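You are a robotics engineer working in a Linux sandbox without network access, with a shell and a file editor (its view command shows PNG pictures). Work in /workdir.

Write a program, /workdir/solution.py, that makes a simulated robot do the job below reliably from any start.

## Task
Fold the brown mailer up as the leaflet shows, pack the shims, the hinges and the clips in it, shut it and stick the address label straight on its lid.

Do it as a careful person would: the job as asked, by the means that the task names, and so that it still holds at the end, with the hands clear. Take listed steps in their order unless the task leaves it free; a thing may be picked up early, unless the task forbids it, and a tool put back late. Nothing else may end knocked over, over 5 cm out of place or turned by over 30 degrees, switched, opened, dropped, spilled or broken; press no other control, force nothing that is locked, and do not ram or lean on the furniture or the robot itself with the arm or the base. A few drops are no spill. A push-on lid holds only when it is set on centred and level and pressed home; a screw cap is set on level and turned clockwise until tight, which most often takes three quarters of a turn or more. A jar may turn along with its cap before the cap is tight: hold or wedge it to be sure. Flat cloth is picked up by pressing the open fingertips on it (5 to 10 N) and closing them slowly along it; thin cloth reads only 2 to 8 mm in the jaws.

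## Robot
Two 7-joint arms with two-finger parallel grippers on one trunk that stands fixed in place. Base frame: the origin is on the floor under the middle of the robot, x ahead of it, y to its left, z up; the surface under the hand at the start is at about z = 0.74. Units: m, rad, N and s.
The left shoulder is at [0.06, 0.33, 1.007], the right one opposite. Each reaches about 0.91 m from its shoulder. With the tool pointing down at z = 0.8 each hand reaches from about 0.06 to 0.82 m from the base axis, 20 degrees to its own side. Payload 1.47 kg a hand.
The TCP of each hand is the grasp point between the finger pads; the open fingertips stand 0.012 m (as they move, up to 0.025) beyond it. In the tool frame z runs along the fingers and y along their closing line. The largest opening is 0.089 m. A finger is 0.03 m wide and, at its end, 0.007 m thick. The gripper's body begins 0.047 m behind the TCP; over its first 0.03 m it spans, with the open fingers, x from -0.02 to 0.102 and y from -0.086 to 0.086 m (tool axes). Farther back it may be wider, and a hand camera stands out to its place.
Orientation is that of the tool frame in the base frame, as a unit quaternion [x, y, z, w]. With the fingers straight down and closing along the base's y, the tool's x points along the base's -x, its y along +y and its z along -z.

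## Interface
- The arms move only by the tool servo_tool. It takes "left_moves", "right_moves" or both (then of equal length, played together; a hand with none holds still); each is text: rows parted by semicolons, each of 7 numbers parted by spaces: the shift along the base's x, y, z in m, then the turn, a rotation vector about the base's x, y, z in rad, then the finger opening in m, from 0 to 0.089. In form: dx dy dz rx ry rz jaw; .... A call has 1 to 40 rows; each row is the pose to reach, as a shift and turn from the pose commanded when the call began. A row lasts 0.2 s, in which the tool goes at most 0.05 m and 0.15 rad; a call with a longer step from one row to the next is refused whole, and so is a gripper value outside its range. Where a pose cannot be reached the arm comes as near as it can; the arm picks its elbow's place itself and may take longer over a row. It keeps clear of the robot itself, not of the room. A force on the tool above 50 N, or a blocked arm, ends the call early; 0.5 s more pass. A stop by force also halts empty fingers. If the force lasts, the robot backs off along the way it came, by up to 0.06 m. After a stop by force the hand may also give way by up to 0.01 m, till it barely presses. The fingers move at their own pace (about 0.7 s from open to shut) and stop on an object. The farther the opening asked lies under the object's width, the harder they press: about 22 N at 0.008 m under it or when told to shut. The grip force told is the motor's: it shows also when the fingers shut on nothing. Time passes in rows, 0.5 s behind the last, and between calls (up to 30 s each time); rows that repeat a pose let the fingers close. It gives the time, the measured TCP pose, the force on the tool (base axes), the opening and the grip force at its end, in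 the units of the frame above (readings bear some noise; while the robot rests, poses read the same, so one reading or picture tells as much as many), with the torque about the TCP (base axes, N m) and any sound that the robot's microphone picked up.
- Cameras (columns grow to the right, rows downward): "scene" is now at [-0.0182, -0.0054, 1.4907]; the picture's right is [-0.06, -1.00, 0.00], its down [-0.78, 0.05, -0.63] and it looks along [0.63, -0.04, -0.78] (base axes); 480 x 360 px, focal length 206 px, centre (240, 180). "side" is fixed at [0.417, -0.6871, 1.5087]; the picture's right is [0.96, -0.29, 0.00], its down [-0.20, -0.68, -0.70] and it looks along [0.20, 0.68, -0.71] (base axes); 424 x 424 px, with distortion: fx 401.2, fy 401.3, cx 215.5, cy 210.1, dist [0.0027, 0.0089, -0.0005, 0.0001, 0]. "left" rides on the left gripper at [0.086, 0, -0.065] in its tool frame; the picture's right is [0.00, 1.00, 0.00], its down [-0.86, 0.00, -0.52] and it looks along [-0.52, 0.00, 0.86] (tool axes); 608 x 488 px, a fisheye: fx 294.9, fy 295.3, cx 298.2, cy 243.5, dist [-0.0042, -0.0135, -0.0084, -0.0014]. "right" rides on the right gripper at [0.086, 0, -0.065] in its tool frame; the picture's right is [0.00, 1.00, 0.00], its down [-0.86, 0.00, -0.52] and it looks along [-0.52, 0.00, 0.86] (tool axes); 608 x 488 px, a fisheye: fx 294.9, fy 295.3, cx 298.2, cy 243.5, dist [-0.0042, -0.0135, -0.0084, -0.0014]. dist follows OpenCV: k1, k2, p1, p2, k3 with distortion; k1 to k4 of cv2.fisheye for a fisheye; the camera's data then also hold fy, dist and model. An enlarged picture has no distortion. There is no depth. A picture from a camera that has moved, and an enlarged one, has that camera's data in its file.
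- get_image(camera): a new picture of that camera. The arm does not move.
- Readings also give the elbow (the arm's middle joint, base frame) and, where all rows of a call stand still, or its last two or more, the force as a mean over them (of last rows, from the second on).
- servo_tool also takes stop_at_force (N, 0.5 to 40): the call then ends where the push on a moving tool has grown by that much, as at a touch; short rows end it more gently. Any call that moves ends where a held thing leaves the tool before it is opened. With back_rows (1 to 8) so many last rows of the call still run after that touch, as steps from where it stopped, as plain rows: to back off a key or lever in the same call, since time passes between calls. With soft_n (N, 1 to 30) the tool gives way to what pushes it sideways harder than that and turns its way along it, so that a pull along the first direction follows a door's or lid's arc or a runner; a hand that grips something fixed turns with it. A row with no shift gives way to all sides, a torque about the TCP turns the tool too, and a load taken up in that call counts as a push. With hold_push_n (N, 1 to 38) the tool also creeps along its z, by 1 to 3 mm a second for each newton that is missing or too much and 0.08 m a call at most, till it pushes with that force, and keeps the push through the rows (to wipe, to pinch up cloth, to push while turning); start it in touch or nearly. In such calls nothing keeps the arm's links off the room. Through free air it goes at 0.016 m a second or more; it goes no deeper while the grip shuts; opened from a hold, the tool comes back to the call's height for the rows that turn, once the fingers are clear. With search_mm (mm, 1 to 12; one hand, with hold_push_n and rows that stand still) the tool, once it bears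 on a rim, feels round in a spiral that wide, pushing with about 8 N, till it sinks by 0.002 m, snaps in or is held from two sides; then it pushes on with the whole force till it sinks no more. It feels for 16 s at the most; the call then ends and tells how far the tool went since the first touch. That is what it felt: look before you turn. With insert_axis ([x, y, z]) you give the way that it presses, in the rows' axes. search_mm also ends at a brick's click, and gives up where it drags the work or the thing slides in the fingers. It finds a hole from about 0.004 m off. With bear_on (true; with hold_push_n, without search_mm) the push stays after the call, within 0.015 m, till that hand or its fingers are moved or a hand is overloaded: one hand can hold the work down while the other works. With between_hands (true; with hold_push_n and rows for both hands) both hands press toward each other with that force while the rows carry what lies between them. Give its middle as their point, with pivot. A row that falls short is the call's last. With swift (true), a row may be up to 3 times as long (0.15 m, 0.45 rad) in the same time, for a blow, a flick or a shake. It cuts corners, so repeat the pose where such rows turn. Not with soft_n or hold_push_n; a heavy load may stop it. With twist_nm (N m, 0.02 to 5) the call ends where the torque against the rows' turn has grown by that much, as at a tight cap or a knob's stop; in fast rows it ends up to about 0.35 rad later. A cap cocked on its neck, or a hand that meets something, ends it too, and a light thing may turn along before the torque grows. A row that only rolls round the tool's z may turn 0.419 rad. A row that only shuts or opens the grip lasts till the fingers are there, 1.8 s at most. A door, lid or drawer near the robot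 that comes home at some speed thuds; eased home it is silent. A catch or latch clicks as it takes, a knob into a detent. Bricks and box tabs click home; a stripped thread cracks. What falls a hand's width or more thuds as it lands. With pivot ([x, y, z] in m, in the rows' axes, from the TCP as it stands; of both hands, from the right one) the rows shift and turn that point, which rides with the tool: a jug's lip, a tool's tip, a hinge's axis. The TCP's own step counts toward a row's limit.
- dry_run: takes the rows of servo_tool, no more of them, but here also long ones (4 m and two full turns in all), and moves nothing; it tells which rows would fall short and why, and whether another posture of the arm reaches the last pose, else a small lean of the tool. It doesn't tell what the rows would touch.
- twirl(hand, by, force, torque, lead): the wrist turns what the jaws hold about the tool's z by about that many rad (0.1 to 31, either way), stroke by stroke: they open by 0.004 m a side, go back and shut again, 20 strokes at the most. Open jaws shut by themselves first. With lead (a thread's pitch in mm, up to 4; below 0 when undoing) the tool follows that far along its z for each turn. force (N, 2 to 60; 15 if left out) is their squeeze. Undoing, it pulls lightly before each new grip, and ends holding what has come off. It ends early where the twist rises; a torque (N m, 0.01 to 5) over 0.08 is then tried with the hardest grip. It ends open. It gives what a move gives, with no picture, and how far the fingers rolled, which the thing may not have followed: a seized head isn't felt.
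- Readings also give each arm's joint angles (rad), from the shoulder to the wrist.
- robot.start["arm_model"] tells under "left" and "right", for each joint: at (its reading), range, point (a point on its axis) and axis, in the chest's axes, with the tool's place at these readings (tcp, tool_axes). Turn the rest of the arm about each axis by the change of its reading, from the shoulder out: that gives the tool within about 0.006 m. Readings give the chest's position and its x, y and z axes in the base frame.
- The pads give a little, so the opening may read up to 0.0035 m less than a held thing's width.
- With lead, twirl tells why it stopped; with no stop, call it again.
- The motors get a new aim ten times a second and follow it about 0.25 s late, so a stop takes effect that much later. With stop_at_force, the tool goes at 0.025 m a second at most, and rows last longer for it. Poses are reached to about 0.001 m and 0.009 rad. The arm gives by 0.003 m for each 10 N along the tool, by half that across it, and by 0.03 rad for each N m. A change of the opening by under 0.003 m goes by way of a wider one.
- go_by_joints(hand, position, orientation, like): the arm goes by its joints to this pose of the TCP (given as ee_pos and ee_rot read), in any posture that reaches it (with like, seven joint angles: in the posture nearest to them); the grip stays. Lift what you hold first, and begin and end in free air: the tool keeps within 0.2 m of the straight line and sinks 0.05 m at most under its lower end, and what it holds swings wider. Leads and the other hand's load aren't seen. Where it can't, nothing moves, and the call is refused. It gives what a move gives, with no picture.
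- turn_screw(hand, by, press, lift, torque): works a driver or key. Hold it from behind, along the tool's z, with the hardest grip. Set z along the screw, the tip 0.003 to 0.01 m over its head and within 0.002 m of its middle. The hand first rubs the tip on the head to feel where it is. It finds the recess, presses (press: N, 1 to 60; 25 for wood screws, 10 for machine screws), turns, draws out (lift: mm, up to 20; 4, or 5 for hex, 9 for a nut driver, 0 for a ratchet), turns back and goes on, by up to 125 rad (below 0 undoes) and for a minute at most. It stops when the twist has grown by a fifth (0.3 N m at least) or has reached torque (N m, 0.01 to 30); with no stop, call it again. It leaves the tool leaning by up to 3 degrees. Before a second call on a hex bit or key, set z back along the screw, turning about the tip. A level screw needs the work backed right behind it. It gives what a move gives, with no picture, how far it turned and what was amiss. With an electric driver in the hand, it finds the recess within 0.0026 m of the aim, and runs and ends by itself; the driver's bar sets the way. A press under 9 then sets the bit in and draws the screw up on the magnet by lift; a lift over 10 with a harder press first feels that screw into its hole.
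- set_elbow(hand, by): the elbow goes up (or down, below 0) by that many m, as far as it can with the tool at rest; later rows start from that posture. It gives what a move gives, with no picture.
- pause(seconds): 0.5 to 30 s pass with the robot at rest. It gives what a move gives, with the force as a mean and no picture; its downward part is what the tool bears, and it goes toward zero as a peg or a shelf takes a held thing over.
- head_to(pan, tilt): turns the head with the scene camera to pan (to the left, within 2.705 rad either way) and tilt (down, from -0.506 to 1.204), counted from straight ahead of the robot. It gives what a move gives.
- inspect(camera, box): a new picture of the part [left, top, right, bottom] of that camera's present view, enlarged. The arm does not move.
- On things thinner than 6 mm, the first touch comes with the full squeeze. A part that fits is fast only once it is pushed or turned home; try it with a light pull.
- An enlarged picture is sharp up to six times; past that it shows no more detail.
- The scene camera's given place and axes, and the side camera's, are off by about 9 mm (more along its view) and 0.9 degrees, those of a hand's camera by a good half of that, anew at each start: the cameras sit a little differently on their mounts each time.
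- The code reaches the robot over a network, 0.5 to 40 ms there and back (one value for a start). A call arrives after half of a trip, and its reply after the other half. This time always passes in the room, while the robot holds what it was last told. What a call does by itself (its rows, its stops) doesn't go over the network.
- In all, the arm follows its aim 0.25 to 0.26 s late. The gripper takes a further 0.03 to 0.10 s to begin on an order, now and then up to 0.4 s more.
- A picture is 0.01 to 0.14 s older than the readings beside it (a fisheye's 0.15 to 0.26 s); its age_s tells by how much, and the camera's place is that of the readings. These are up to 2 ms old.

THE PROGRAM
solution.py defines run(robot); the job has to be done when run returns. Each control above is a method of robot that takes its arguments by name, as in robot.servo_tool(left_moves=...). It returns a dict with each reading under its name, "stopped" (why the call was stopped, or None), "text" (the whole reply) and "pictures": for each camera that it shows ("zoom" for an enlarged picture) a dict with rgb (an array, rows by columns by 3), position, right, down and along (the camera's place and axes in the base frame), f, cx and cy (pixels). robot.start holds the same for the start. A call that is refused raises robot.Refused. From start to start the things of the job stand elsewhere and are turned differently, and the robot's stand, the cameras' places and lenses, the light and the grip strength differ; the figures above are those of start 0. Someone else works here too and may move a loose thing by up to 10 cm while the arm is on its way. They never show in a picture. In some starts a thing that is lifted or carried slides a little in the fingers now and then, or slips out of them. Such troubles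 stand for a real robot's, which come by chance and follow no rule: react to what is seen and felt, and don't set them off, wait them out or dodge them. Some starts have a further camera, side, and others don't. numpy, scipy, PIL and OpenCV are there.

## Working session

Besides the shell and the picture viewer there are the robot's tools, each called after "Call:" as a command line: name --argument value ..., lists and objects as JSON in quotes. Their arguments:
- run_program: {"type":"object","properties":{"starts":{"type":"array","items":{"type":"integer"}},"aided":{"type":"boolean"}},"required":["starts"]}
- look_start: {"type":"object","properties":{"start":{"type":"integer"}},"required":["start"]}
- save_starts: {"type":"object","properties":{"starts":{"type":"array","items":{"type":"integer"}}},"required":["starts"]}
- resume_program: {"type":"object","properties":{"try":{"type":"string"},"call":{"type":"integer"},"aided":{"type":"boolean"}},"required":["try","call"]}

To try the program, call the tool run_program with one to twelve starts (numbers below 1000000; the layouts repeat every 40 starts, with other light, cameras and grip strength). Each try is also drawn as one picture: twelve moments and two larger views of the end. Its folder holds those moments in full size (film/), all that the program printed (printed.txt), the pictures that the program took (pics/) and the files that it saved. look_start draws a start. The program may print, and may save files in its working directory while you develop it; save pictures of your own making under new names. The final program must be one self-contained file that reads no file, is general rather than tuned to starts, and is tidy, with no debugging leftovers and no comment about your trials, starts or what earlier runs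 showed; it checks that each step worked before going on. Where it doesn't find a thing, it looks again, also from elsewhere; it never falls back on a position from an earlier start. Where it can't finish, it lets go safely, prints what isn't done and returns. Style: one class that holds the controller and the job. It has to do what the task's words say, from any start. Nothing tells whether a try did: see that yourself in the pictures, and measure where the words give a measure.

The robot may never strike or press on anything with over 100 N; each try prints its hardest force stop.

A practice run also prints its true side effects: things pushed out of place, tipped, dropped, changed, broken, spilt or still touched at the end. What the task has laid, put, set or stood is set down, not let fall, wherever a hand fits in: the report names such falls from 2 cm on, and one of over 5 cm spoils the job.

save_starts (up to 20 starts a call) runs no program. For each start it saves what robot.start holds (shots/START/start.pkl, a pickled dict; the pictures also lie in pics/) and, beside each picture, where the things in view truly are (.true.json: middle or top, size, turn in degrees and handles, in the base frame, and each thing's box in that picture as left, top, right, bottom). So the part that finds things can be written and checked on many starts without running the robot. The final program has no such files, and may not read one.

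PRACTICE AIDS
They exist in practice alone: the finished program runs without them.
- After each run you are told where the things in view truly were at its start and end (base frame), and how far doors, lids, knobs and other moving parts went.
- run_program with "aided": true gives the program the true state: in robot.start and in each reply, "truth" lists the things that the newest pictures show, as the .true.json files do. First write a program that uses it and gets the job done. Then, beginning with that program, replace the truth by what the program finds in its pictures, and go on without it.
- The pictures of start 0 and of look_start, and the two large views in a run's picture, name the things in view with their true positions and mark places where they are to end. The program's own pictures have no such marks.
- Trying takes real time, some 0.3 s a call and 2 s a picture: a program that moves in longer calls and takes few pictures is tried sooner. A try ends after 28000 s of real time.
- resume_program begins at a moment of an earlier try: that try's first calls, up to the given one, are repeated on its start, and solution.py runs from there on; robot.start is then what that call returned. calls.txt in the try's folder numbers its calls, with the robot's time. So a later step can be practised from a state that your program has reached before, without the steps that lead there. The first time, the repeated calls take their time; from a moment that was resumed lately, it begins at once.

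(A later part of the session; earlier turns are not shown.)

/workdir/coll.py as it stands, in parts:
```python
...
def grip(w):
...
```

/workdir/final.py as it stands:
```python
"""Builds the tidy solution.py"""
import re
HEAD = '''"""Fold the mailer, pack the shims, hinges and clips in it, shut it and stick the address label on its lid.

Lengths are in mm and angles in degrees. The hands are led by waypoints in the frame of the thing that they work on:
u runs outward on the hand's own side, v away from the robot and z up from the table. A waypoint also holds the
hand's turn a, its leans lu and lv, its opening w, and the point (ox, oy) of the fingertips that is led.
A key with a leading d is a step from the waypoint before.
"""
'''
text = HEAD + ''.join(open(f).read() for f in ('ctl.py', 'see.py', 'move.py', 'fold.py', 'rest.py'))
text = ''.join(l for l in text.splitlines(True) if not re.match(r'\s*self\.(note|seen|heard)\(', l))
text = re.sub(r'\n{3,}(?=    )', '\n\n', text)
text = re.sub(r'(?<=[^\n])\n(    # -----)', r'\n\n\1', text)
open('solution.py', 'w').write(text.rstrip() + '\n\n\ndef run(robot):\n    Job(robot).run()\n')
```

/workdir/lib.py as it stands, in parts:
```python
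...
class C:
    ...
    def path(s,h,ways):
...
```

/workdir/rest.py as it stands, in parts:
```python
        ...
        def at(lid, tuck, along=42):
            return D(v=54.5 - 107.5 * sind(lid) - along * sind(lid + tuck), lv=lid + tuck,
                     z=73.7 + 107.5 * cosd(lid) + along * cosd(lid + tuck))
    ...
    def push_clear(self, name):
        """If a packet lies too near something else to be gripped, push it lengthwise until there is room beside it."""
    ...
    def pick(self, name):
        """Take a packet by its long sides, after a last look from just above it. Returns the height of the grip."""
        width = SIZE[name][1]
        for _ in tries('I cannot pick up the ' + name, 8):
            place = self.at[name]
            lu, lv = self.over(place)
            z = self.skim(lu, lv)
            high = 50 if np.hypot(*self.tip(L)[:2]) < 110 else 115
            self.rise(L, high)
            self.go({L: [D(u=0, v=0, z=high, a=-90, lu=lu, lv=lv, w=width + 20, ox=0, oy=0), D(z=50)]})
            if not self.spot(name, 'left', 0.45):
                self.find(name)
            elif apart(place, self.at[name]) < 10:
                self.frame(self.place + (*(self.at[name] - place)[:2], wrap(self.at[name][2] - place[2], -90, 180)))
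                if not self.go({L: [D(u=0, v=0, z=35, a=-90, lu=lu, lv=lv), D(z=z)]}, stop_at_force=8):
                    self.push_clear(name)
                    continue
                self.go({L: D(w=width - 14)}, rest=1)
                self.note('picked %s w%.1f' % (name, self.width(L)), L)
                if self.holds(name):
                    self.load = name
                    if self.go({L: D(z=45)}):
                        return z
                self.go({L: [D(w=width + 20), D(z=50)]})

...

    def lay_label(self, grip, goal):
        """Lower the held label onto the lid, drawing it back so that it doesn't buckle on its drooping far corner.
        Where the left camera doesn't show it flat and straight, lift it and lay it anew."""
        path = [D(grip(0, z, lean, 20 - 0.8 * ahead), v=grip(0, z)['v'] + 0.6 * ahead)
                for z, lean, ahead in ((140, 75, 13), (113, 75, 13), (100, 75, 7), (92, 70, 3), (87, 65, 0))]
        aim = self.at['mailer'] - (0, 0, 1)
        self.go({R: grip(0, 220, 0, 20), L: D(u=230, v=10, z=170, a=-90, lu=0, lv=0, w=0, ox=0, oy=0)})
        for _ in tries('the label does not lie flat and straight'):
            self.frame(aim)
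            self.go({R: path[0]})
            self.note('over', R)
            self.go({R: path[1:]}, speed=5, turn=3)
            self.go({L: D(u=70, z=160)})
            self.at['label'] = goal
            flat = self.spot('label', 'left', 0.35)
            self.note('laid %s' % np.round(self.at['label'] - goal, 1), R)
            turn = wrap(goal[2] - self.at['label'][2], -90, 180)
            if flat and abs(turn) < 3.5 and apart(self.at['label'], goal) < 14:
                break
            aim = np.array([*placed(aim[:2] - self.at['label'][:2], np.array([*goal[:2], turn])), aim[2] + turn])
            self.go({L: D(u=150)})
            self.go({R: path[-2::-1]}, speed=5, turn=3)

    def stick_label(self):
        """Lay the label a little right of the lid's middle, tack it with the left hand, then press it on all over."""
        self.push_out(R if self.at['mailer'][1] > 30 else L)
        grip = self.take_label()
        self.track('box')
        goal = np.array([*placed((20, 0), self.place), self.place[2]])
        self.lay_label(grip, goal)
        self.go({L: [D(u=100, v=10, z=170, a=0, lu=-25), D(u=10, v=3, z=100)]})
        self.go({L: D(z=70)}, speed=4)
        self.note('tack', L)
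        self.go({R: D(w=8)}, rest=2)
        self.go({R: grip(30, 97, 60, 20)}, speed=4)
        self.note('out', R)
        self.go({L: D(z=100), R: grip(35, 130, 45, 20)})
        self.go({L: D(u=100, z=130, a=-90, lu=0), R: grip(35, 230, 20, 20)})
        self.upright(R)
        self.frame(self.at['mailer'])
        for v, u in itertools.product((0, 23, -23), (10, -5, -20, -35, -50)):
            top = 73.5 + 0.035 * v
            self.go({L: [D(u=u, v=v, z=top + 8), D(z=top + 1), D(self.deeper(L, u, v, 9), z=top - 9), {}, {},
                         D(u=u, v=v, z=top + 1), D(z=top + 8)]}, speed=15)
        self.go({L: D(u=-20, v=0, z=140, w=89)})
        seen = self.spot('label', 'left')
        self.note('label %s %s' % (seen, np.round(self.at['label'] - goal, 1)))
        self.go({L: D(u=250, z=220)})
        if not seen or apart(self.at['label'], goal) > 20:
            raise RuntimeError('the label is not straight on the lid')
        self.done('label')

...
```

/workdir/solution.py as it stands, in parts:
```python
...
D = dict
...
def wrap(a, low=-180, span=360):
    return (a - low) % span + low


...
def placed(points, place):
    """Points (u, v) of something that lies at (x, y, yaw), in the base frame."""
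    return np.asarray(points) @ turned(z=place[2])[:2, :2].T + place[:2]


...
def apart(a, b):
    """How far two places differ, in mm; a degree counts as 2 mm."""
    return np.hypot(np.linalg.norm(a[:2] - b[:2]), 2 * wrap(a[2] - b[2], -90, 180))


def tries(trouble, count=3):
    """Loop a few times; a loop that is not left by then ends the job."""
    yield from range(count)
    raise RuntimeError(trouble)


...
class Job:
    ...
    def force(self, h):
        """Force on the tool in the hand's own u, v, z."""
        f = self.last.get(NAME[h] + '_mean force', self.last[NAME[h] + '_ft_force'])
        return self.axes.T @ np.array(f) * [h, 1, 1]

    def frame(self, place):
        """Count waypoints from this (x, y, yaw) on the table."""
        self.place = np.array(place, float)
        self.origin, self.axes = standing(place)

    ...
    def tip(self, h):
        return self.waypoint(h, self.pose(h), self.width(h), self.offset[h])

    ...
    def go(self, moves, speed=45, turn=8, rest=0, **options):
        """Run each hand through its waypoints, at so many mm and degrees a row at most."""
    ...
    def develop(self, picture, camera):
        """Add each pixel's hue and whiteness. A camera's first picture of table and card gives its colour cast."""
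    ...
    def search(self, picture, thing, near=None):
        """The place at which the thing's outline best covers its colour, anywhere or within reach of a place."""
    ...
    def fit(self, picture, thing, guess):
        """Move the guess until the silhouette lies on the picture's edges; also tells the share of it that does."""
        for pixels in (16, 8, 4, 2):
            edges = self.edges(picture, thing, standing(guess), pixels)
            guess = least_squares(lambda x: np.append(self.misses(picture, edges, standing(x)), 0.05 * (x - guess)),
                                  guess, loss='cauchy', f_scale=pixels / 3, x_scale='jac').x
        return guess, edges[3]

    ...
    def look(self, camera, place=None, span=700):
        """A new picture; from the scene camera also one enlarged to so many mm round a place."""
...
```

View /workdir/tmp/m614b.png

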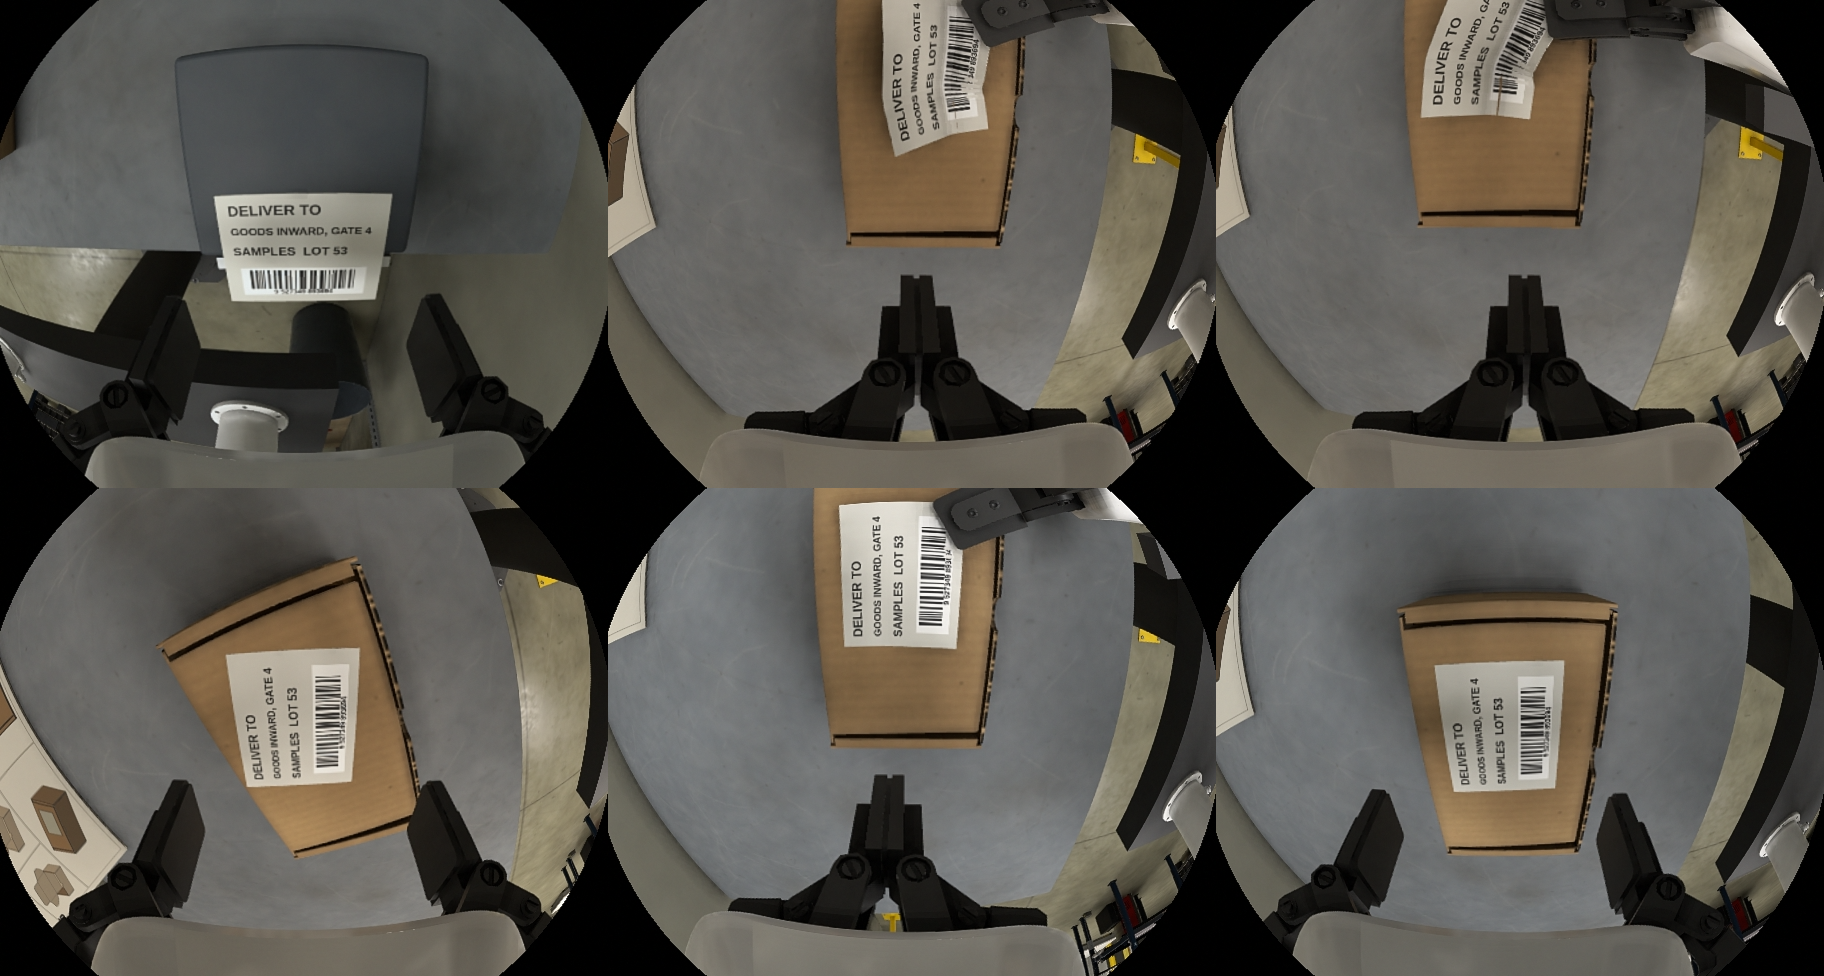

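```bash
cd /workdir; sed -n '/def develop/,/def search/p' solution.py | head -36; cat > tmp/t_lay.py <<'E'
import sys,glob,json,os,numpy as np
sys.path.insert(0,'/workdir')
import tidy_v3 as S
from PIL import Image
from multiprocessing import Pool
def load(f):
    d=json.load(open(f[:-4]+'.json')); d['rgb']=np.array(Image.open(f).convert('RGB')); return d
def one(r):
    fs=sorted(glob.glob(r+'/pics/*.png'))
    lastz=max(i for i,f in enumerate(fs) if f.endswith('zoom.png'))
    lefts=[f for f in fs[lastz:] if f.endswith('left.png')]
    if not any(f.endswith('right.png') for f in fs[lastz-6:]): return r+' none'
    j=S.Job.__new__(S.Job); j.mount={c:np.zeros(6) for c in('scene','left','right')}; j.grey={}; j.at={}
    j.develop(load([f for f in fs if f.endswith('left.png') and not f.endswith('000_left.png')][0]),'left')
    out=[]
    for f in lefts:
        p=j.develop(load(f),'left')
        pos=1000*np.array(p['position']); near=np.array([570,pos[1]-(5 if f!=lefts[-1] else -80),-90.])
        pl,sh=j.fit(p,'label',j.search(p,'label',near))
        yaw=np.degrees(np.arctan2(p['right'][1],p['right'][0]))
        out.append('%.2f t%.1f'%(sh,S.wrap(pl[2]-yaw+90,-90,180)))
    return r[5:]+' '+' | '.join(out)
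rs=sorted(glob.glob('runs/11[2]_*')+glob.glob('runs/109_*')+glob.glob('runs/10[346]_*'))
with Pool(6) as P: print('\n'.join(P.map(one,rs)))
E
timeout 250 python3 tmp/t_lay.py 2>&1 | tail -60; python3 -c "
from PIL import Image
import glob
rows=[]
for r in ('112_start147','112_start157','112_start156','109_start734'):
    fs=sorted(glob.glob('runs/%s/pics/*.png'%r))
    k=max(i for i,f in enumerate(fs) if f.endswith('right.png'))
    ls=[f for f in fs[:k] if f.endswith('left.png')]
    rows.append([ls[-5],ls[-1],[f for f in fs if f.endswith('zoom.png')][-1],fs[-1]])
M=Image.new('RGB',(400*4,310*4))
for j,r in enumerate(rows):
    for i,f in enumerate(r): M.paste(Image.open(f).resize((400,310)),(i*400,j*310))
M.save('tmp/mchk.png')
"
```

```text
    def develop(self, picture, camera):
        """Add each pixel's hue and whiteness. A camera's first picture of table and card gives its colour cast."""
        picture = D(picture, camera=camera)
        light = np.log(np.float32(picture['rgb']) + 4)
        if camera not in self.grey:
            seen = self.from_above(picture, light, 0)[(abs(GRID - (620, -50)) < (200, 480)).all(-1)]
            seen = seen[seen.min(1) > np.log(50)]
            warm = seen[:, 0] - seen[:, 2]
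            grey = np.median(seen[warm < np.quantile(warm, 0.4)], 0)
            self.grey[camera] = grey + np.median(seen[warm > np.quantile(warm, 0.88), 0]) - grey[0]
        light -= self.grey[camera]
        picture['hue'] = light[..., ::2] - light[..., 1:2]
        picture['white'] = np.clip((np.exp(light.min(-1)) - 0.65) / 0.3, 0, 1)
        picture['lit'] = picture['rgb'].max(-1) > 22
        return picture

    def tint(self, picture, thing):
        """How much each pixel has the thing's colour, from 0 to 1."""
        if thing == 'label':
            return np.float32(picture['white'])
        r, b = HUE.get(thing, HUE['card'])
        like = (picture['hue'] @ (r, b) - 1.3 * abs(picture['hue'] @ (b, -r))) / (r * r + b * b)
        return np.float32(np.clip(like, 0, 1) * picture['lit'])

    def likeness(self, picture, thing):
        """The thing's tint, with the print and the glare on it filled in."""
        like = self.tint(picture, thing)
        if thing in PACKETS:
            like = np.maximum(like, 0.7 * picture['white'])
        if thing in (*PACKETS, 'label'):
            rims = cv2.findContours(np.uint8(like > 0.5), cv2.RETR_EXTERNAL, cv2.CHAIN_APPROX_SIMPLE)[0]
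            inside = cv2.erode(cv2.drawContours(np.zeros(like.shape, np.uint8), rims, -1, 1, -1), np.ones((3, 3)))
            like = np.maximum(like, 0.7 * inside)
        return np.float32(like)

    def search(self, picture, thing, near=None):
103_start100 0.90 t1.5 | 0.49 t1.3
103_start101 0.41 t-1.4 | 0.37 t-1.2
103_start103 0.50 t-2.0 | 0.96 t0.2
103_start104 0.72 t-1.7 | 0.73 t0.5
103_start106 0.69 t-1.5 | 0.99 t-0.8
103_start110 0.53 t-1.8 | 1.00 t-0.1
103_start112 0.51 t-0.8 | 0.62 t1.3
103_start113 0.65 t-0.3 | 1.00 t1.6
103_start114 0.85 t-2.4 | 0.56 t1.0
103_start115 0.71 t-0.7 | 1.00 t1.6
103_start118 0.69 t-0.6 | 0.65 t2.1
103_start119 0.78 t-1.8 | 1.00 t-0.4
104_start120 0.69 t0.0 | 1.00 t1.4
104_start121 0.86 t-0.2 | 0.51 t1.5
104_start122 0.71 t-2.1 | 1.00 t0.4
104_start123 0.91 t-0.0 | 0.85 t-0.1
104_start124 0.86 t-0.6 | 0.97 t1.8
104_start125 0.54 t-0.4 | 1.00 t1.4
104_start126 0.86 t-1.8 | 1.00 t-0.4
104_start127 0.88 t-0.3 | 1.00 t1.7
104_start128 0.71 t1.7 | 1.00 t2.2
104_start129 0.86 t-1.6 | 0.50 t0.2
104_start130 0.69 t0.4 | 0.97 t2.1
104_start131 0.87 t0.4 | 1.00 t2.2
106_start132 0.56 t-1.0 | 0.47 t0.9
106_start133 0.72 t-0.3 | 0.47 t1.7
106_start134 0.19 t20.1
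106_start135 0.63 t1.7 | 0.96 t2.0
106_start136 0.68 t1.5 | 1.00 t2.5
106_start137 0.86 t0.3 | 0.68 t1.8
106_start138 0.85 t-0.4 | 0.49 t-1.1
106_start139 0.51 t0.4 | 0.90 t2.4
109_start374 0.71 t0.7 | 1.00 t2.0
109_start414 0.60 t-0.3 | 0.47 t1.6
109_start454 0.86 t2.0 | 1.00 t2.2
109_start494 0.86 t0.3 | 1.00 t0.7
109_start534 0.86 t-0.0 | 1.00 t2.4
109_start574 0.68 t2.0 | 1.00 t2.5
runs/109_start614 none
109_start654 0.56 t-0.8 | 1.00 t1.6
109_start694 0.85 t0.1 | 0.73 t2.3
109_start734 0.71 t1.1 | 0.95 t2.2
109_start774 0.53 t0.1 | 0.97 t2.4
109_start814 0.68 t0.5 | 0.96 t2.2
112_start142 0.73 t1.2 | 1.00 t2.4
112_start145 0.86 t-0.5 | 0.47 t1.1
112_start147 0.63 t1.1 | 0.91 t2.7
112_start148 0.71 t-1.7 | 1.00 t0.5
112_start149 0.72 t0.2 | 0.87 t1.2
112_start151 0.69 t0.6 | 0.68 t2.5
112_start156 0.85 t-1.0 | 0.47 t1.3
112_start157 0.87 t-0.2 | 1.00 t1.9
112_start163 0.87 t1.5 | 0.50 t1.4
112_start170 0.86 t0.1 | 0.67 t0.7
112_start187 0.58 t1.4 | 0.47 t2.2
112_start614 0.23 t9.8 | 0.37 t-2.5 | 0.76 t2.7
```

View /workdir/tmp/mchk.png

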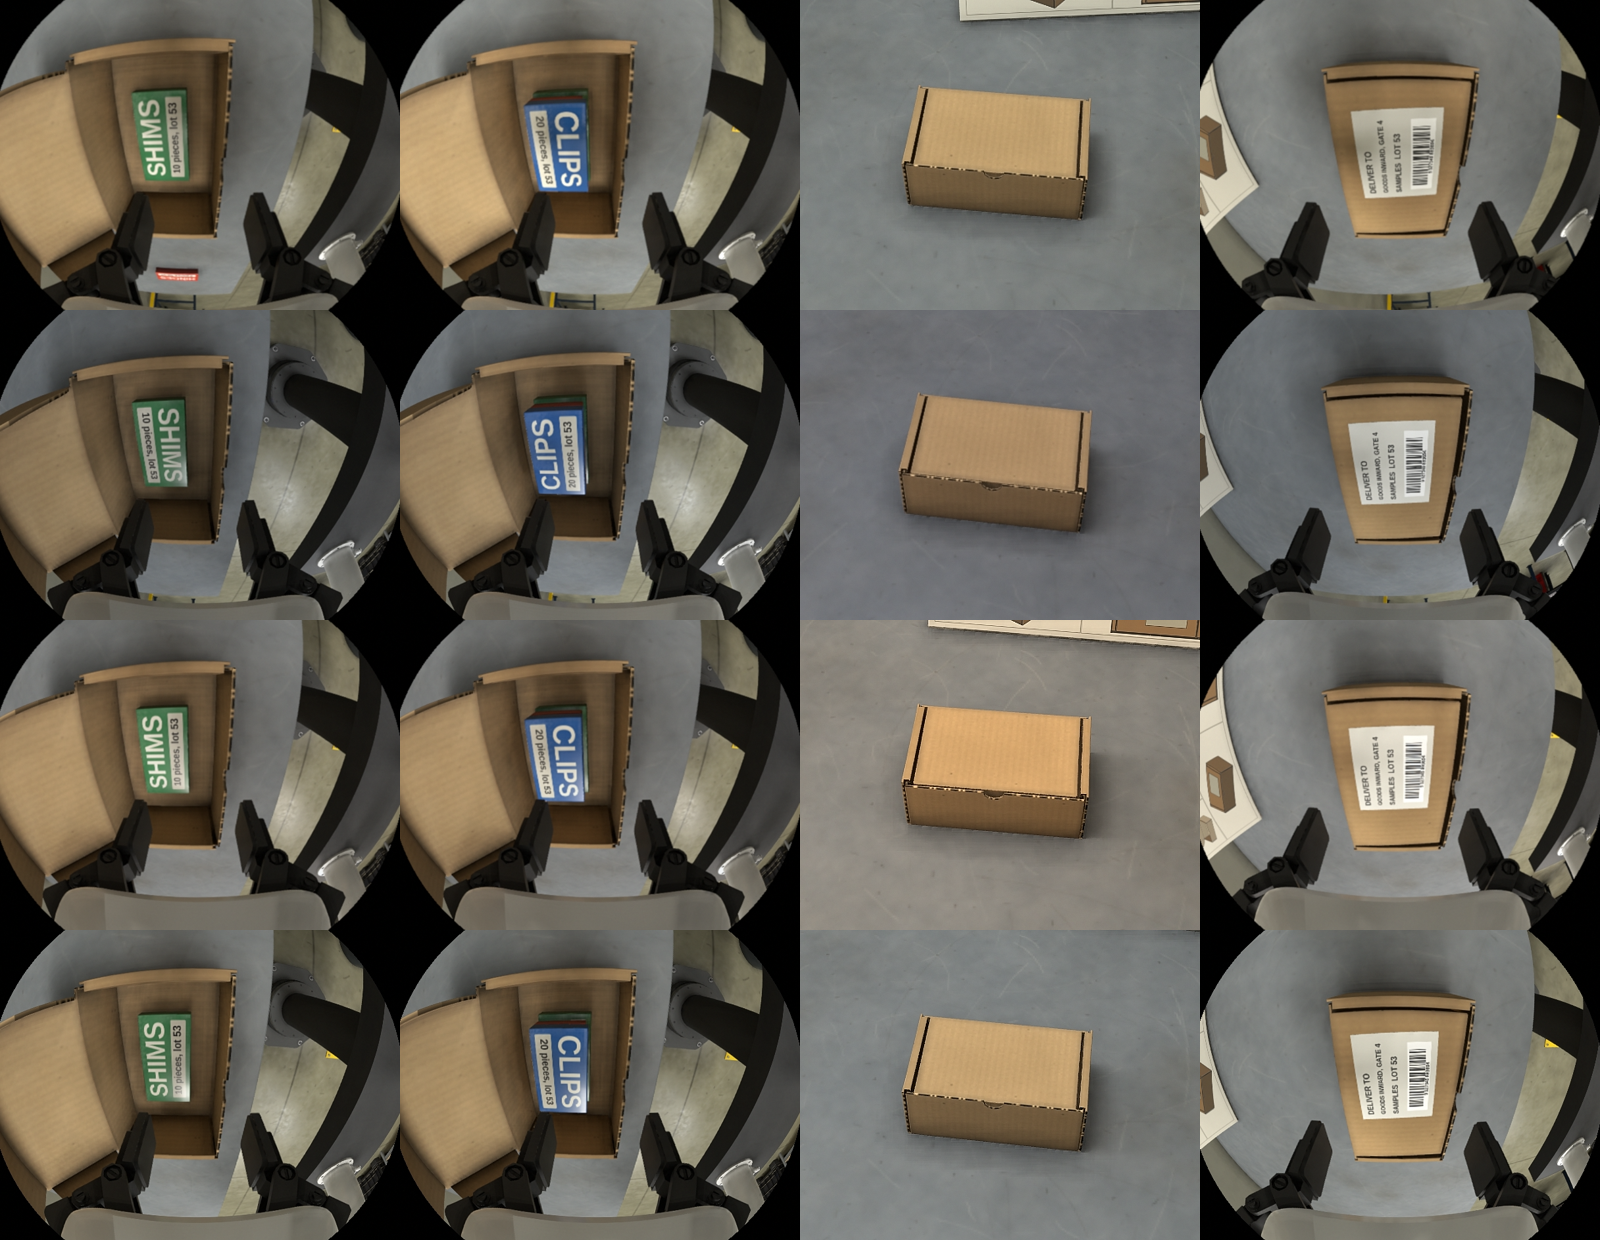

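```bash
cd /workdir; cp rest.py tmp/rest_v3.py; python3 - <<'E'
s=open('rest.py').read()
old=s[s.index("    def lay_label(self"):s.index("    def stick_label(")]
new='''    def lay_label(self, grip, goal):
        """Lower the held label onto the lid, drawing it back so that it doesn't buckle on its drooping far corner.
        Where the left camera doesn't show it flat and straight, lift it and lay it anew with a longer draw."""
        aim = self.at['mailer'] - (0, 0, 1)
        self.go({R: grip(0, 220, 0, 20), L: D(u=230, v=10, z=170, a=-90, lu=0, lv=0, w=0, ox=0, oy=0)})
        for attempt in tries('the label does not lie flat and straight', 4):
            draw = min(1 + attempt, 3)
            path = [D(grip(0, z, lean, 20 - 0.8 * draw * ahead), v=grip(0, z)['v'] + 0.6 * draw * ahead)
                    for z, lean, ahead in ((140, 75, 13), (113, 75, 13), (100, 75, 7), (92, 70, 3), (87, 65, 0))]
            self.frame(aim)
            self.go({R: path[0]})
            self.go({R: path[1:]}, speed=5, turn=3)
            self.go({L: D(u=70, z=160)})
            picture = self.look('left')
            place, share = self.fit(picture, 'label', self.search(picture, 'label', goal))
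            turn = wrap(goal[2] - place[2], -90, 180)
            if share > 0.35 and abs(turn) < 3.5 and apart(place, goal) < 14:
                self.at['label'] = place
                return
            # A buckled label fits its outline badly and tells nothing about the aim.
            if share > 0.6:
                aim = np.array([*placed(aim[:2] - place[:2], np.array([*goal[:2], turn])), aim[2] + turn])
            self.go({L: D(u=150)})
            self.go({R: path[-2::-1]}, speed=5, turn=3)

'''
s=s.replace(old,new)
a='''                if not self.go({L: [D(u=0, v=0, z=35, a=-90, lu=lu, lv=lv), D(z=z)]}, stop_at_force=8):
                    self.push_clear(name)
'''
b='''                down = self.go({L: [D(u=0, v=0, z=35, a=-90, lu=lu, lv=lv), D(z=z)]}, stop_at_force=8)
                if not down or (self.force(L)[2] > 3 and self.tip(L)[2] > z + 4):
                    self.push_clear(name)
'''
assert s.count(a)==1
s=s.replace(a,b)
open('rest.py','w').write(s)
E
python3 final.py; cp solution.py tidy_v4.py; python3 -c "import tidy_v4"; diff tidy_v3.py tidy_v4.py; grep -h -B1 "^laid" runs/10[0-8]_*/log.txt runs/09*/log.txt 2>/dev/null | grep "see label" | awk '{print $3}' | sort -n | tr '\n' ' '; for n in 164 166 171 175 178 181 185 192 193 199; do ls -d runs/*_start$n 2>/dev/null; done
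```

```text
1011c1011,1012
<                 if not self.go({L: [D(u=0, v=0, z=35, a=-90, lu=lu, lv=lv), D(z=z)]}, stop_at_force=8):
---
>                 down = self.go({L: [D(u=0, v=0, z=35, a=-90, lu=lu, lv=lv), D(z=z)]}, stop_at_force=8)
>                 if not down or (self.force(L)[2] > 3 and self.tip(L)[2] > z + 4):
1110,1112c1111
<         Where the left camera doesn't show it flat and straight, lift it and lay it anew."""
<         path = [D(grip(0, z, lean, 20 - 0.8 * ahead), v=grip(0, z)['v'] + 0.6 * ahead)
<                 for z, lean, ahead in ((140, 75, 13), (113, 75, 13), (100, 75, 7), (92, 70, 3), (87, 65, 0))]
---
>         Where the left camera doesn't show it flat and straight, lift it and lay it anew with a longer draw."""
1115c1114,1117
<         for _ in tries('the label does not lie flat and straight'):
---
>         for attempt in tries('the label does not lie flat and straight', 4):
>             draw = min(1 + attempt, 3)
>             path = [D(grip(0, z, lean, 20 - 0.8 * draw * ahead), v=grip(0, z)['v'] + 0.6 * draw * ahead)
>                     for z, lean, ahead in ((140, 75, 13), (113, 75, 13), (100, 75, 7), (92, 70, 3), (87, 65, 0))]
1120,1125c1122,1130
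<             self.at['label'] = goal
<             flat = self.spot('label', 'left', 0.35)
<             turn = wrap(goal[2] - self.at['label'][2], -90, 180)
<             if flat and abs(turn) < 3.5 and apart(self.at['label'], goal) < 14:
<                 break
<             aim = np.array([*placed(aim[:2] - self.at['label'][:2], np.array([*goal[:2], turn])), aim[2] + turn])
---
>             picture = self.look('left')
>             place, share = self.fit(picture, 'label', self.search(picture, 'label', goal))
>             turn = wrap(goal[2] - place[2], -90, 180)
>             if share > 0.35 and abs(turn) < 3.5 and apart(place, goal) < 14:
>                 self.at['label'] = place
>                 return
>             # A buckled label fits its outline badly and tells nothing about the aim.
>             if share > 0.6:
>                 aim = np.array([*placed(aim[:2] - place[:2], np.array([*goal[:2], turn])), aim[2] + turn])
0.68 0.69 0.69 0.69 0.71 0.71 0.71 0.71 0.71 0.71 0.71 0.72 0.72 0.72 0.72 0.72 0.73 0.73 0.73 0.82 0.85 0.85 0.85 0.85 0.85 0.86 0.86 0.86 0.86 0.86 0.86 0.87 0.87 0.87 0.88 0.91 
```

Call:
run_program --starts '[614,294,164,166,171,175,178,181,185,192,193,199]'

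```text
start 614: the program ran to its end; ended at 680 s after 458 calls; force stops 0; side effects: none; picture: runs/113_start614/film.png
truly, at the start (base frame, m): brown mailer middle [0.478, -0.045, 0.741], turned -93.0 degrees; shims middle [0.501, 0.381, 0.748], turned -60.0 degrees; brown mailer inside top [0.482, -0.045, 0.743], turned -93.0 degrees; hinges middle [0.719, 0.188, 0.748], turned 131.0 degrees; clips middle [0.596, 0.261, 0.748], turned 164.0 degrees; address label middle [0.431, -0.406, 0.815], turned -88.0 degrees; brown mailer left inner wall middle [0.489, 0.167, 0.741], turned to 0.0 degrees (shut 90.0, open 0.0); brown mailer left wall top middle [0.487, 0.129, 0.741], turned to 0.0 degrees (shut 90.0, open 0.0); brown mailer left front ear middle [0.394, 0.08, 0.741], turned to -0.0 degrees (shut 90.0, open 0.0); brown mailer left outer wall middle [0.485, 0.09, 0.741], turned to -0.0 degrees (shut 90.0, open 0.0); brown mailer right outer wall middle [0.47, -0.179, 0.741], turned to -0.0 degrees (shut 90.0, open 0.0); brown mailer right front ear middle [0.381, -0.159, 0.741], turned to -0.0 degrees (shut 90.0, open 0.0); brown mailer right wall top middle [0.468, -0.218, 0.741], turned to 0.0 degrees (shut 90.0, open 0.0); brown mailer right inner wall middle [0.466, -0.257, 0.741], turned to 0.0 degrees (shut 90.0, open 0.0); brown mailer right back ear middle [0.561, -0.169, 0.741], turned to 0.0 degrees (shut 90.0, open 0.0); brown mailer front wall middle [0.387, -0.04, 0.741], turned to -0.0 degrees (shut 90.0, open 0.0)
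truly, at the end (base frame, m): brown mailer middle [0.572, -0.003, 0.741], turned -96.0 degrees; shims middle [0.576, -0.007, 0.751], turned -97.0 degrees; brown mailer inside top [0.576, -0.003, 0.743], turned -96.0 degrees; hinges middle [0.576, -0.005, 0.767], turned 84.0 degrees; clips middle [0.576, -0.004, 0.783], turned 83.0 degrees; address label middle [0.571, -0.028, 0.813], turned -97.0 degrees; brown mailer left wall top middle [0.582, 0.092, 0.814], turned to 89.6 degrees (shut 90.0, open 0.0); brown mailer left outer wall middle [0.583, 0.095, 0.778], turned to 89.6 degrees (shut 90.0, open 0.0); brown mailer left lid wing middle [0.585, 0.084, 0.785], turned to 89.2 degrees (shut 90.0, open 0.0); brown mailer left inner wall middle [0.582, 0.088, 0.778], turned to 89.9 degrees (shut 90.0, open 0.0); brown mailer left back ear middle [0.613, 0.089, 0.776], turned to 89.5 degrees (shut 90.0, open 0.0); brown mailer left front ear middle [0.551, 0.095, 0.776], turned to 89.5 degrees (shut 90.0, open 0.0); brown mailer lid middle [0.574, -0.003, 0.811], turned to 92.6 degrees (shut 90.0, open 0.0); brown mailer back wall middle [0.627, -0.009, 0.778], turned to 89.9 degrees (shut 90.0, open 0.0); brown mailer tuck flap middle [0.52, 0.003, 0.776], turned to 86.9 degrees (shut 90.0, open 0.0); brown mailer front wall middle [0.516, 0.004, 0.777], turned to 89.2 degrees (shut 90.0, open 0.0)
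truly, parts that move: brown mailer left inner wall turns from 90 (shut) to 0 (open) degrees: 0 at the start, 0 to 109.2 on the way, 89.9 at the end; brown mailer left wall top turns from 90 (shut) to 0 (open) degrees: 0 at the start, -0.4 to 98 on the way, 89.6 at the end; brown mailer left front ear turns from 90 (shut) to 0 (open) degrees: -0 at the start, -12.5 to 171.7 on the way, 89.5 at the end; brown mailer left outer wall turns from 90 (shut) to 0 (open) degrees: -0 at the start, -0 to 90.3 on the way, 89.6 at the end; brown mailer right outer wall turns from 90 (shut) to 0 (open) degrees: -0 at the start, -0.2 to 90.3 on the way, 89.6 at the end; brown mailer right front ear turns from 90 (shut) to 0 (open) degrees: -0 at the start, -28.3 to 168.3 on the way, 89.5 at the end; brown mailer right wall top turns from 90 (shut) to 0 (open) degrees: 0 at the start, -0.5 to 97.8 on the way, 90.2 at the end; brown mailer right inner wall turns from 90 (shut) to 0 (open) degrees: 0 at the start, -0.5 to 110.7 on the way, 89.3 at the end
The mailer is folded, packed, shut and labelled.

start 294: the program ran to its end; ended at 630 s after 415 calls; force stops 0; side effects: none; picture: runs/113_start294/film.png
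truly, at the start (base frame, m): brown mailer middle [0.478, -0.045, 0.741], turned -93.0 degrees; shims middle [0.501, 0.381, 0.748], turned -60.0 degrees; brown mailer inside top [0.482, -0.045, 0.743], turned -93.0 degrees; hinges middle [0.719, 0.188, 0.748], turned 131.0 degrees; clips middle [0.596, 0.261, 0.748], turned 164.0 degrees; address label middle [0.431, -0.406, 0.815], turned -88.0 degrees; brown mailer left inner wall middle [0.489, 0.167, 0.741], turned to 0.0 degrees (shut 90.0, open 0.0); brown mailer left wall top middle [0.487, 0.129, 0.741], turned to 0.0 degrees (shut 90.0, open 0.0); brown mailer left front ear middle [0.394, 0.08, 0.741], turned to -0.0 degrees (shut 90.0, open 0.0); brown mailer left outer wall middle [0.485, 0.09, 0.741], turned to -0.0 degrees (shut 90.0, open 0.0); brown mailer right outer wall middle [0.47, -0.179, 0.741], turned to -0.0 degrees (shut 90.0, open 0.0); brown mailer right front ear middle [0.381, -0.159, 0.741], turned to -0.0 degrees (shut 90.0, open 0.0); brown mailer right wall top middle [0.468, -0.218, 0.741], turned to 0.0 degrees (shut 90.0, open 0.0); brown mailer right inner wall middle [0.466, -0.257, 0.741], turned to 0.0 degrees (shut 90.0, open 0.0); brown mailer right back ear middle [0.561, -0.169, 0.741], turned to 0.0 degrees (shut 90.0, open 0.0); brown mailer front wall middle [0.387, -0.04, 0.741], turned to -0.0 degrees (shut 90.0, open 0.0)
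truly, at the end (base frame, m): brown mailer middle [0.571, -0.003, 0.741], turned -96.0 degrees; shims middle [0.575, -0.003, 0.751], turned -96.0 degrees; brown mailer inside top [0.575, -0.003, 0.743], turned -96.0 degrees; hinges middle [0.574, -0.006, 0.767], turned 84.0 degrees; clips middle [0.574, -0.003, 0.783], turned 84.0 degrees; address label middle [0.571, -0.027, 0.813], turned -96.0 degrees; brown mailer left wall top middle [0.582, 0.092, 0.813], turned to 90.9 degrees (shut 90.0, open 0.0); brown mailer left outer wall middle [0.582, 0.095, 0.778], turned to 89.6 degrees (shut 90.0, open 0.0); brown mailer left lid wing middle [0.585, 0.084, 0.785], turned to 89.2 degrees (shut 90.0, open 0.0); brown mailer left inner wall middle [0.581, 0.088, 0.778], turned to 88.5 degrees (shut 90.0, open 0.0); brown mailer left front ear middle [0.551, 0.095, 0.776], turned to 89.5 degrees (shut 90.0, open 0.0); brown mailer left back ear middle [0.613, 0.088, 0.776], turned to 89.5 degrees (shut 90.0, open 0.0); brown mailer lid middle [0.574, -0.003, 0.811], turned to 93.1 degrees (shut 90.0, open 0.0); brown mailer tuck flap middle [0.52, 0.003, 0.776], turned to 86.4 degrees (shut 90.0, open 0.0); brown mailer front wall middle [0.516, 0.003, 0.777], turned to 89.2 degrees (shut 90.0, open 0.0); brown mailer back wall middle [0.627, -0.009, 0.778], turned to 89.4 degrees (shut 90.0, open 0.0)
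truly, parts that move: brown mailer left inner wall turns from 90 (shut) to 0 (open) degrees: 0 at the start, 0 to 109.5 on the way, 88.5 at the end; brown mailer left wall top turns from 90 (shut) to 0 (open) degrees: 0 at the start, -0.4 to 97.7 on the way, 90.9 at the end; brown mailer left front ear turns from 90 (shut) to 0 (open) degrees: -0 at the start, -14 to 169.5 on the way, 89.5 at the end; brown mailer left outer wall turns from 90 (shut) to 0 (open) degrees: -0 at the start, -0.2 to 90.3 on the way, 89.6 at the end; brown mailer right outer wall turns from 90 (shut) to 0 (open) degrees: -0 at the start, -0.2 to 90.3 on the way, 89.6 at the end; brown mailer right front ear turns from 90 (shut) to 0 (open) degrees: -0 at the start, -32.1 to 171.4 on the way, 89.5 at the end; brown mailer right wall top turns from 90 (shut) to 0 (open) degrees: 0 at the start, -0.5 to 98 on the way, 88.8 at the end; brown mailer right inner wall turns from 90 (shut) to 0 (open) degrees: 0 at the start, -0.5 to 109.5 on the way, 90.6 at the end
The mailer is folded, packed, shut and labelled.

start 164: the program ran to its end; ended at 703 s after 466 calls; force stops 0; side effects: none; picture: runs/113_start164/film.png
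truly, at the start (base frame, m): brown mailer middle [0.555, -0.03, 0.741], turned -60.0 degrees; shims middle [0.818, 0.313, 0.748], turned -10.0 degrees; brown mailer inside top [0.559, -0.028, 0.743], turned -60.0 degrees; hinges middle [0.503, 0.257, 0.748], turned 14.0 degrees; clips middle [0.698, 0.328, 0.748], turned 106.0 degrees; address label middle [0.69, -0.441, 0.815], turned -97.0 degrees; brown mailer left inner wall middle [0.45, 0.155, 0.741], turned to 0.0 degrees (shut 90.0, open 0.0); brown mailer left wall top middle [0.47, 0.122, 0.741], turned to 0.0 degrees (shut 90.0, open 0.0); brown mailer left back ear middle [0.575, 0.119, 0.741], turned to 0.0 degrees (shut 90.0, open 0.0); brown mailer left outer wall middle [0.489, 0.087, 0.741], turned to -0.0 degrees (shut 90.0, open 0.0); brown mailer left lid wing middle [0.657, 0.158, 0.741], turned to 0.0 degrees (shut 90.0, open 0.0); brown mailer right front ear middle [0.536, -0.178, 0.741], turned to -0.0 degrees (shut 90.0, open 0.0); brown mailer front wall middle [0.476, -0.075, 0.741], turned to 0.0 degrees (shut 90.0, open 0.0); brown mailer left front ear middle [0.418, 0.03, 0.741], turned to -0.0 degrees (shut 90.0, open 0.0); brown mailer right outer wall middle [0.622, -0.147, 0.741], turned to -0.0 degrees (shut 90.0, open 0.0); brown mailer right wall top middle [0.641, -0.181, 0.741], turned to 0.0 degrees (shut 90.0, open 0.0)
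truly, at the end (base frame, m): brown mailer middle [0.574, -0.001, 0.741], turned -97.0 degrees; shims middle [0.58, 0.001, 0.751], turned -96.0 degrees; brown mailer inside top [0.578, -0.002, 0.743], turned -97.0 degrees; hinges middle [0.579, -0.003, 0.767], turned -97.0 degrees; clips middle [0.578, -0.002, 0.783], turned 83.0 degrees; address label middle [0.576, -0.023, 0.813], turned -97.0 degrees; brown mailer left wall top middle [0.585, 0.093, 0.814], turned to 89.9 degrees (shut 90.0, open 0.0); brown mailer left outer wall middle [0.586, 0.097, 0.778], turned to 89.6 degrees (shut 90.0, open 0.0); brown mailer left lid wing middle [0.588, 0.085, 0.785], turned to 89.2 degrees (shut 90.0, open 0.0); brown mailer left inner wall middle [0.585, 0.089, 0.778], turned to 89.5 degrees (shut 90.0, open 0.0); brown mailer left back ear middle [0.616, 0.09, 0.776], turned to 89.5 degrees (shut 90.0, open 0.0); brown mailer left front ear middle [0.554, 0.097, 0.776], turned to 89.5 degrees (shut 90.0, open 0.0); brown mailer lid middle [0.576, -0.001, 0.811], turned to 92.7 degrees (shut 90.0, open 0.0); brown mailer back wall middle [0.629, -0.008, 0.778], turned to 89.8 degrees (shut 90.0, open 0.0); brown mailer tuck flap middle [0.522, 0.005, 0.776], turned to 86.8 degrees (shut 90.0, open 0.0); brown mailer front wall middle [0.518, 0.005, 0.777], turned to 89.2 degrees (shut 90.0, open 0.0)
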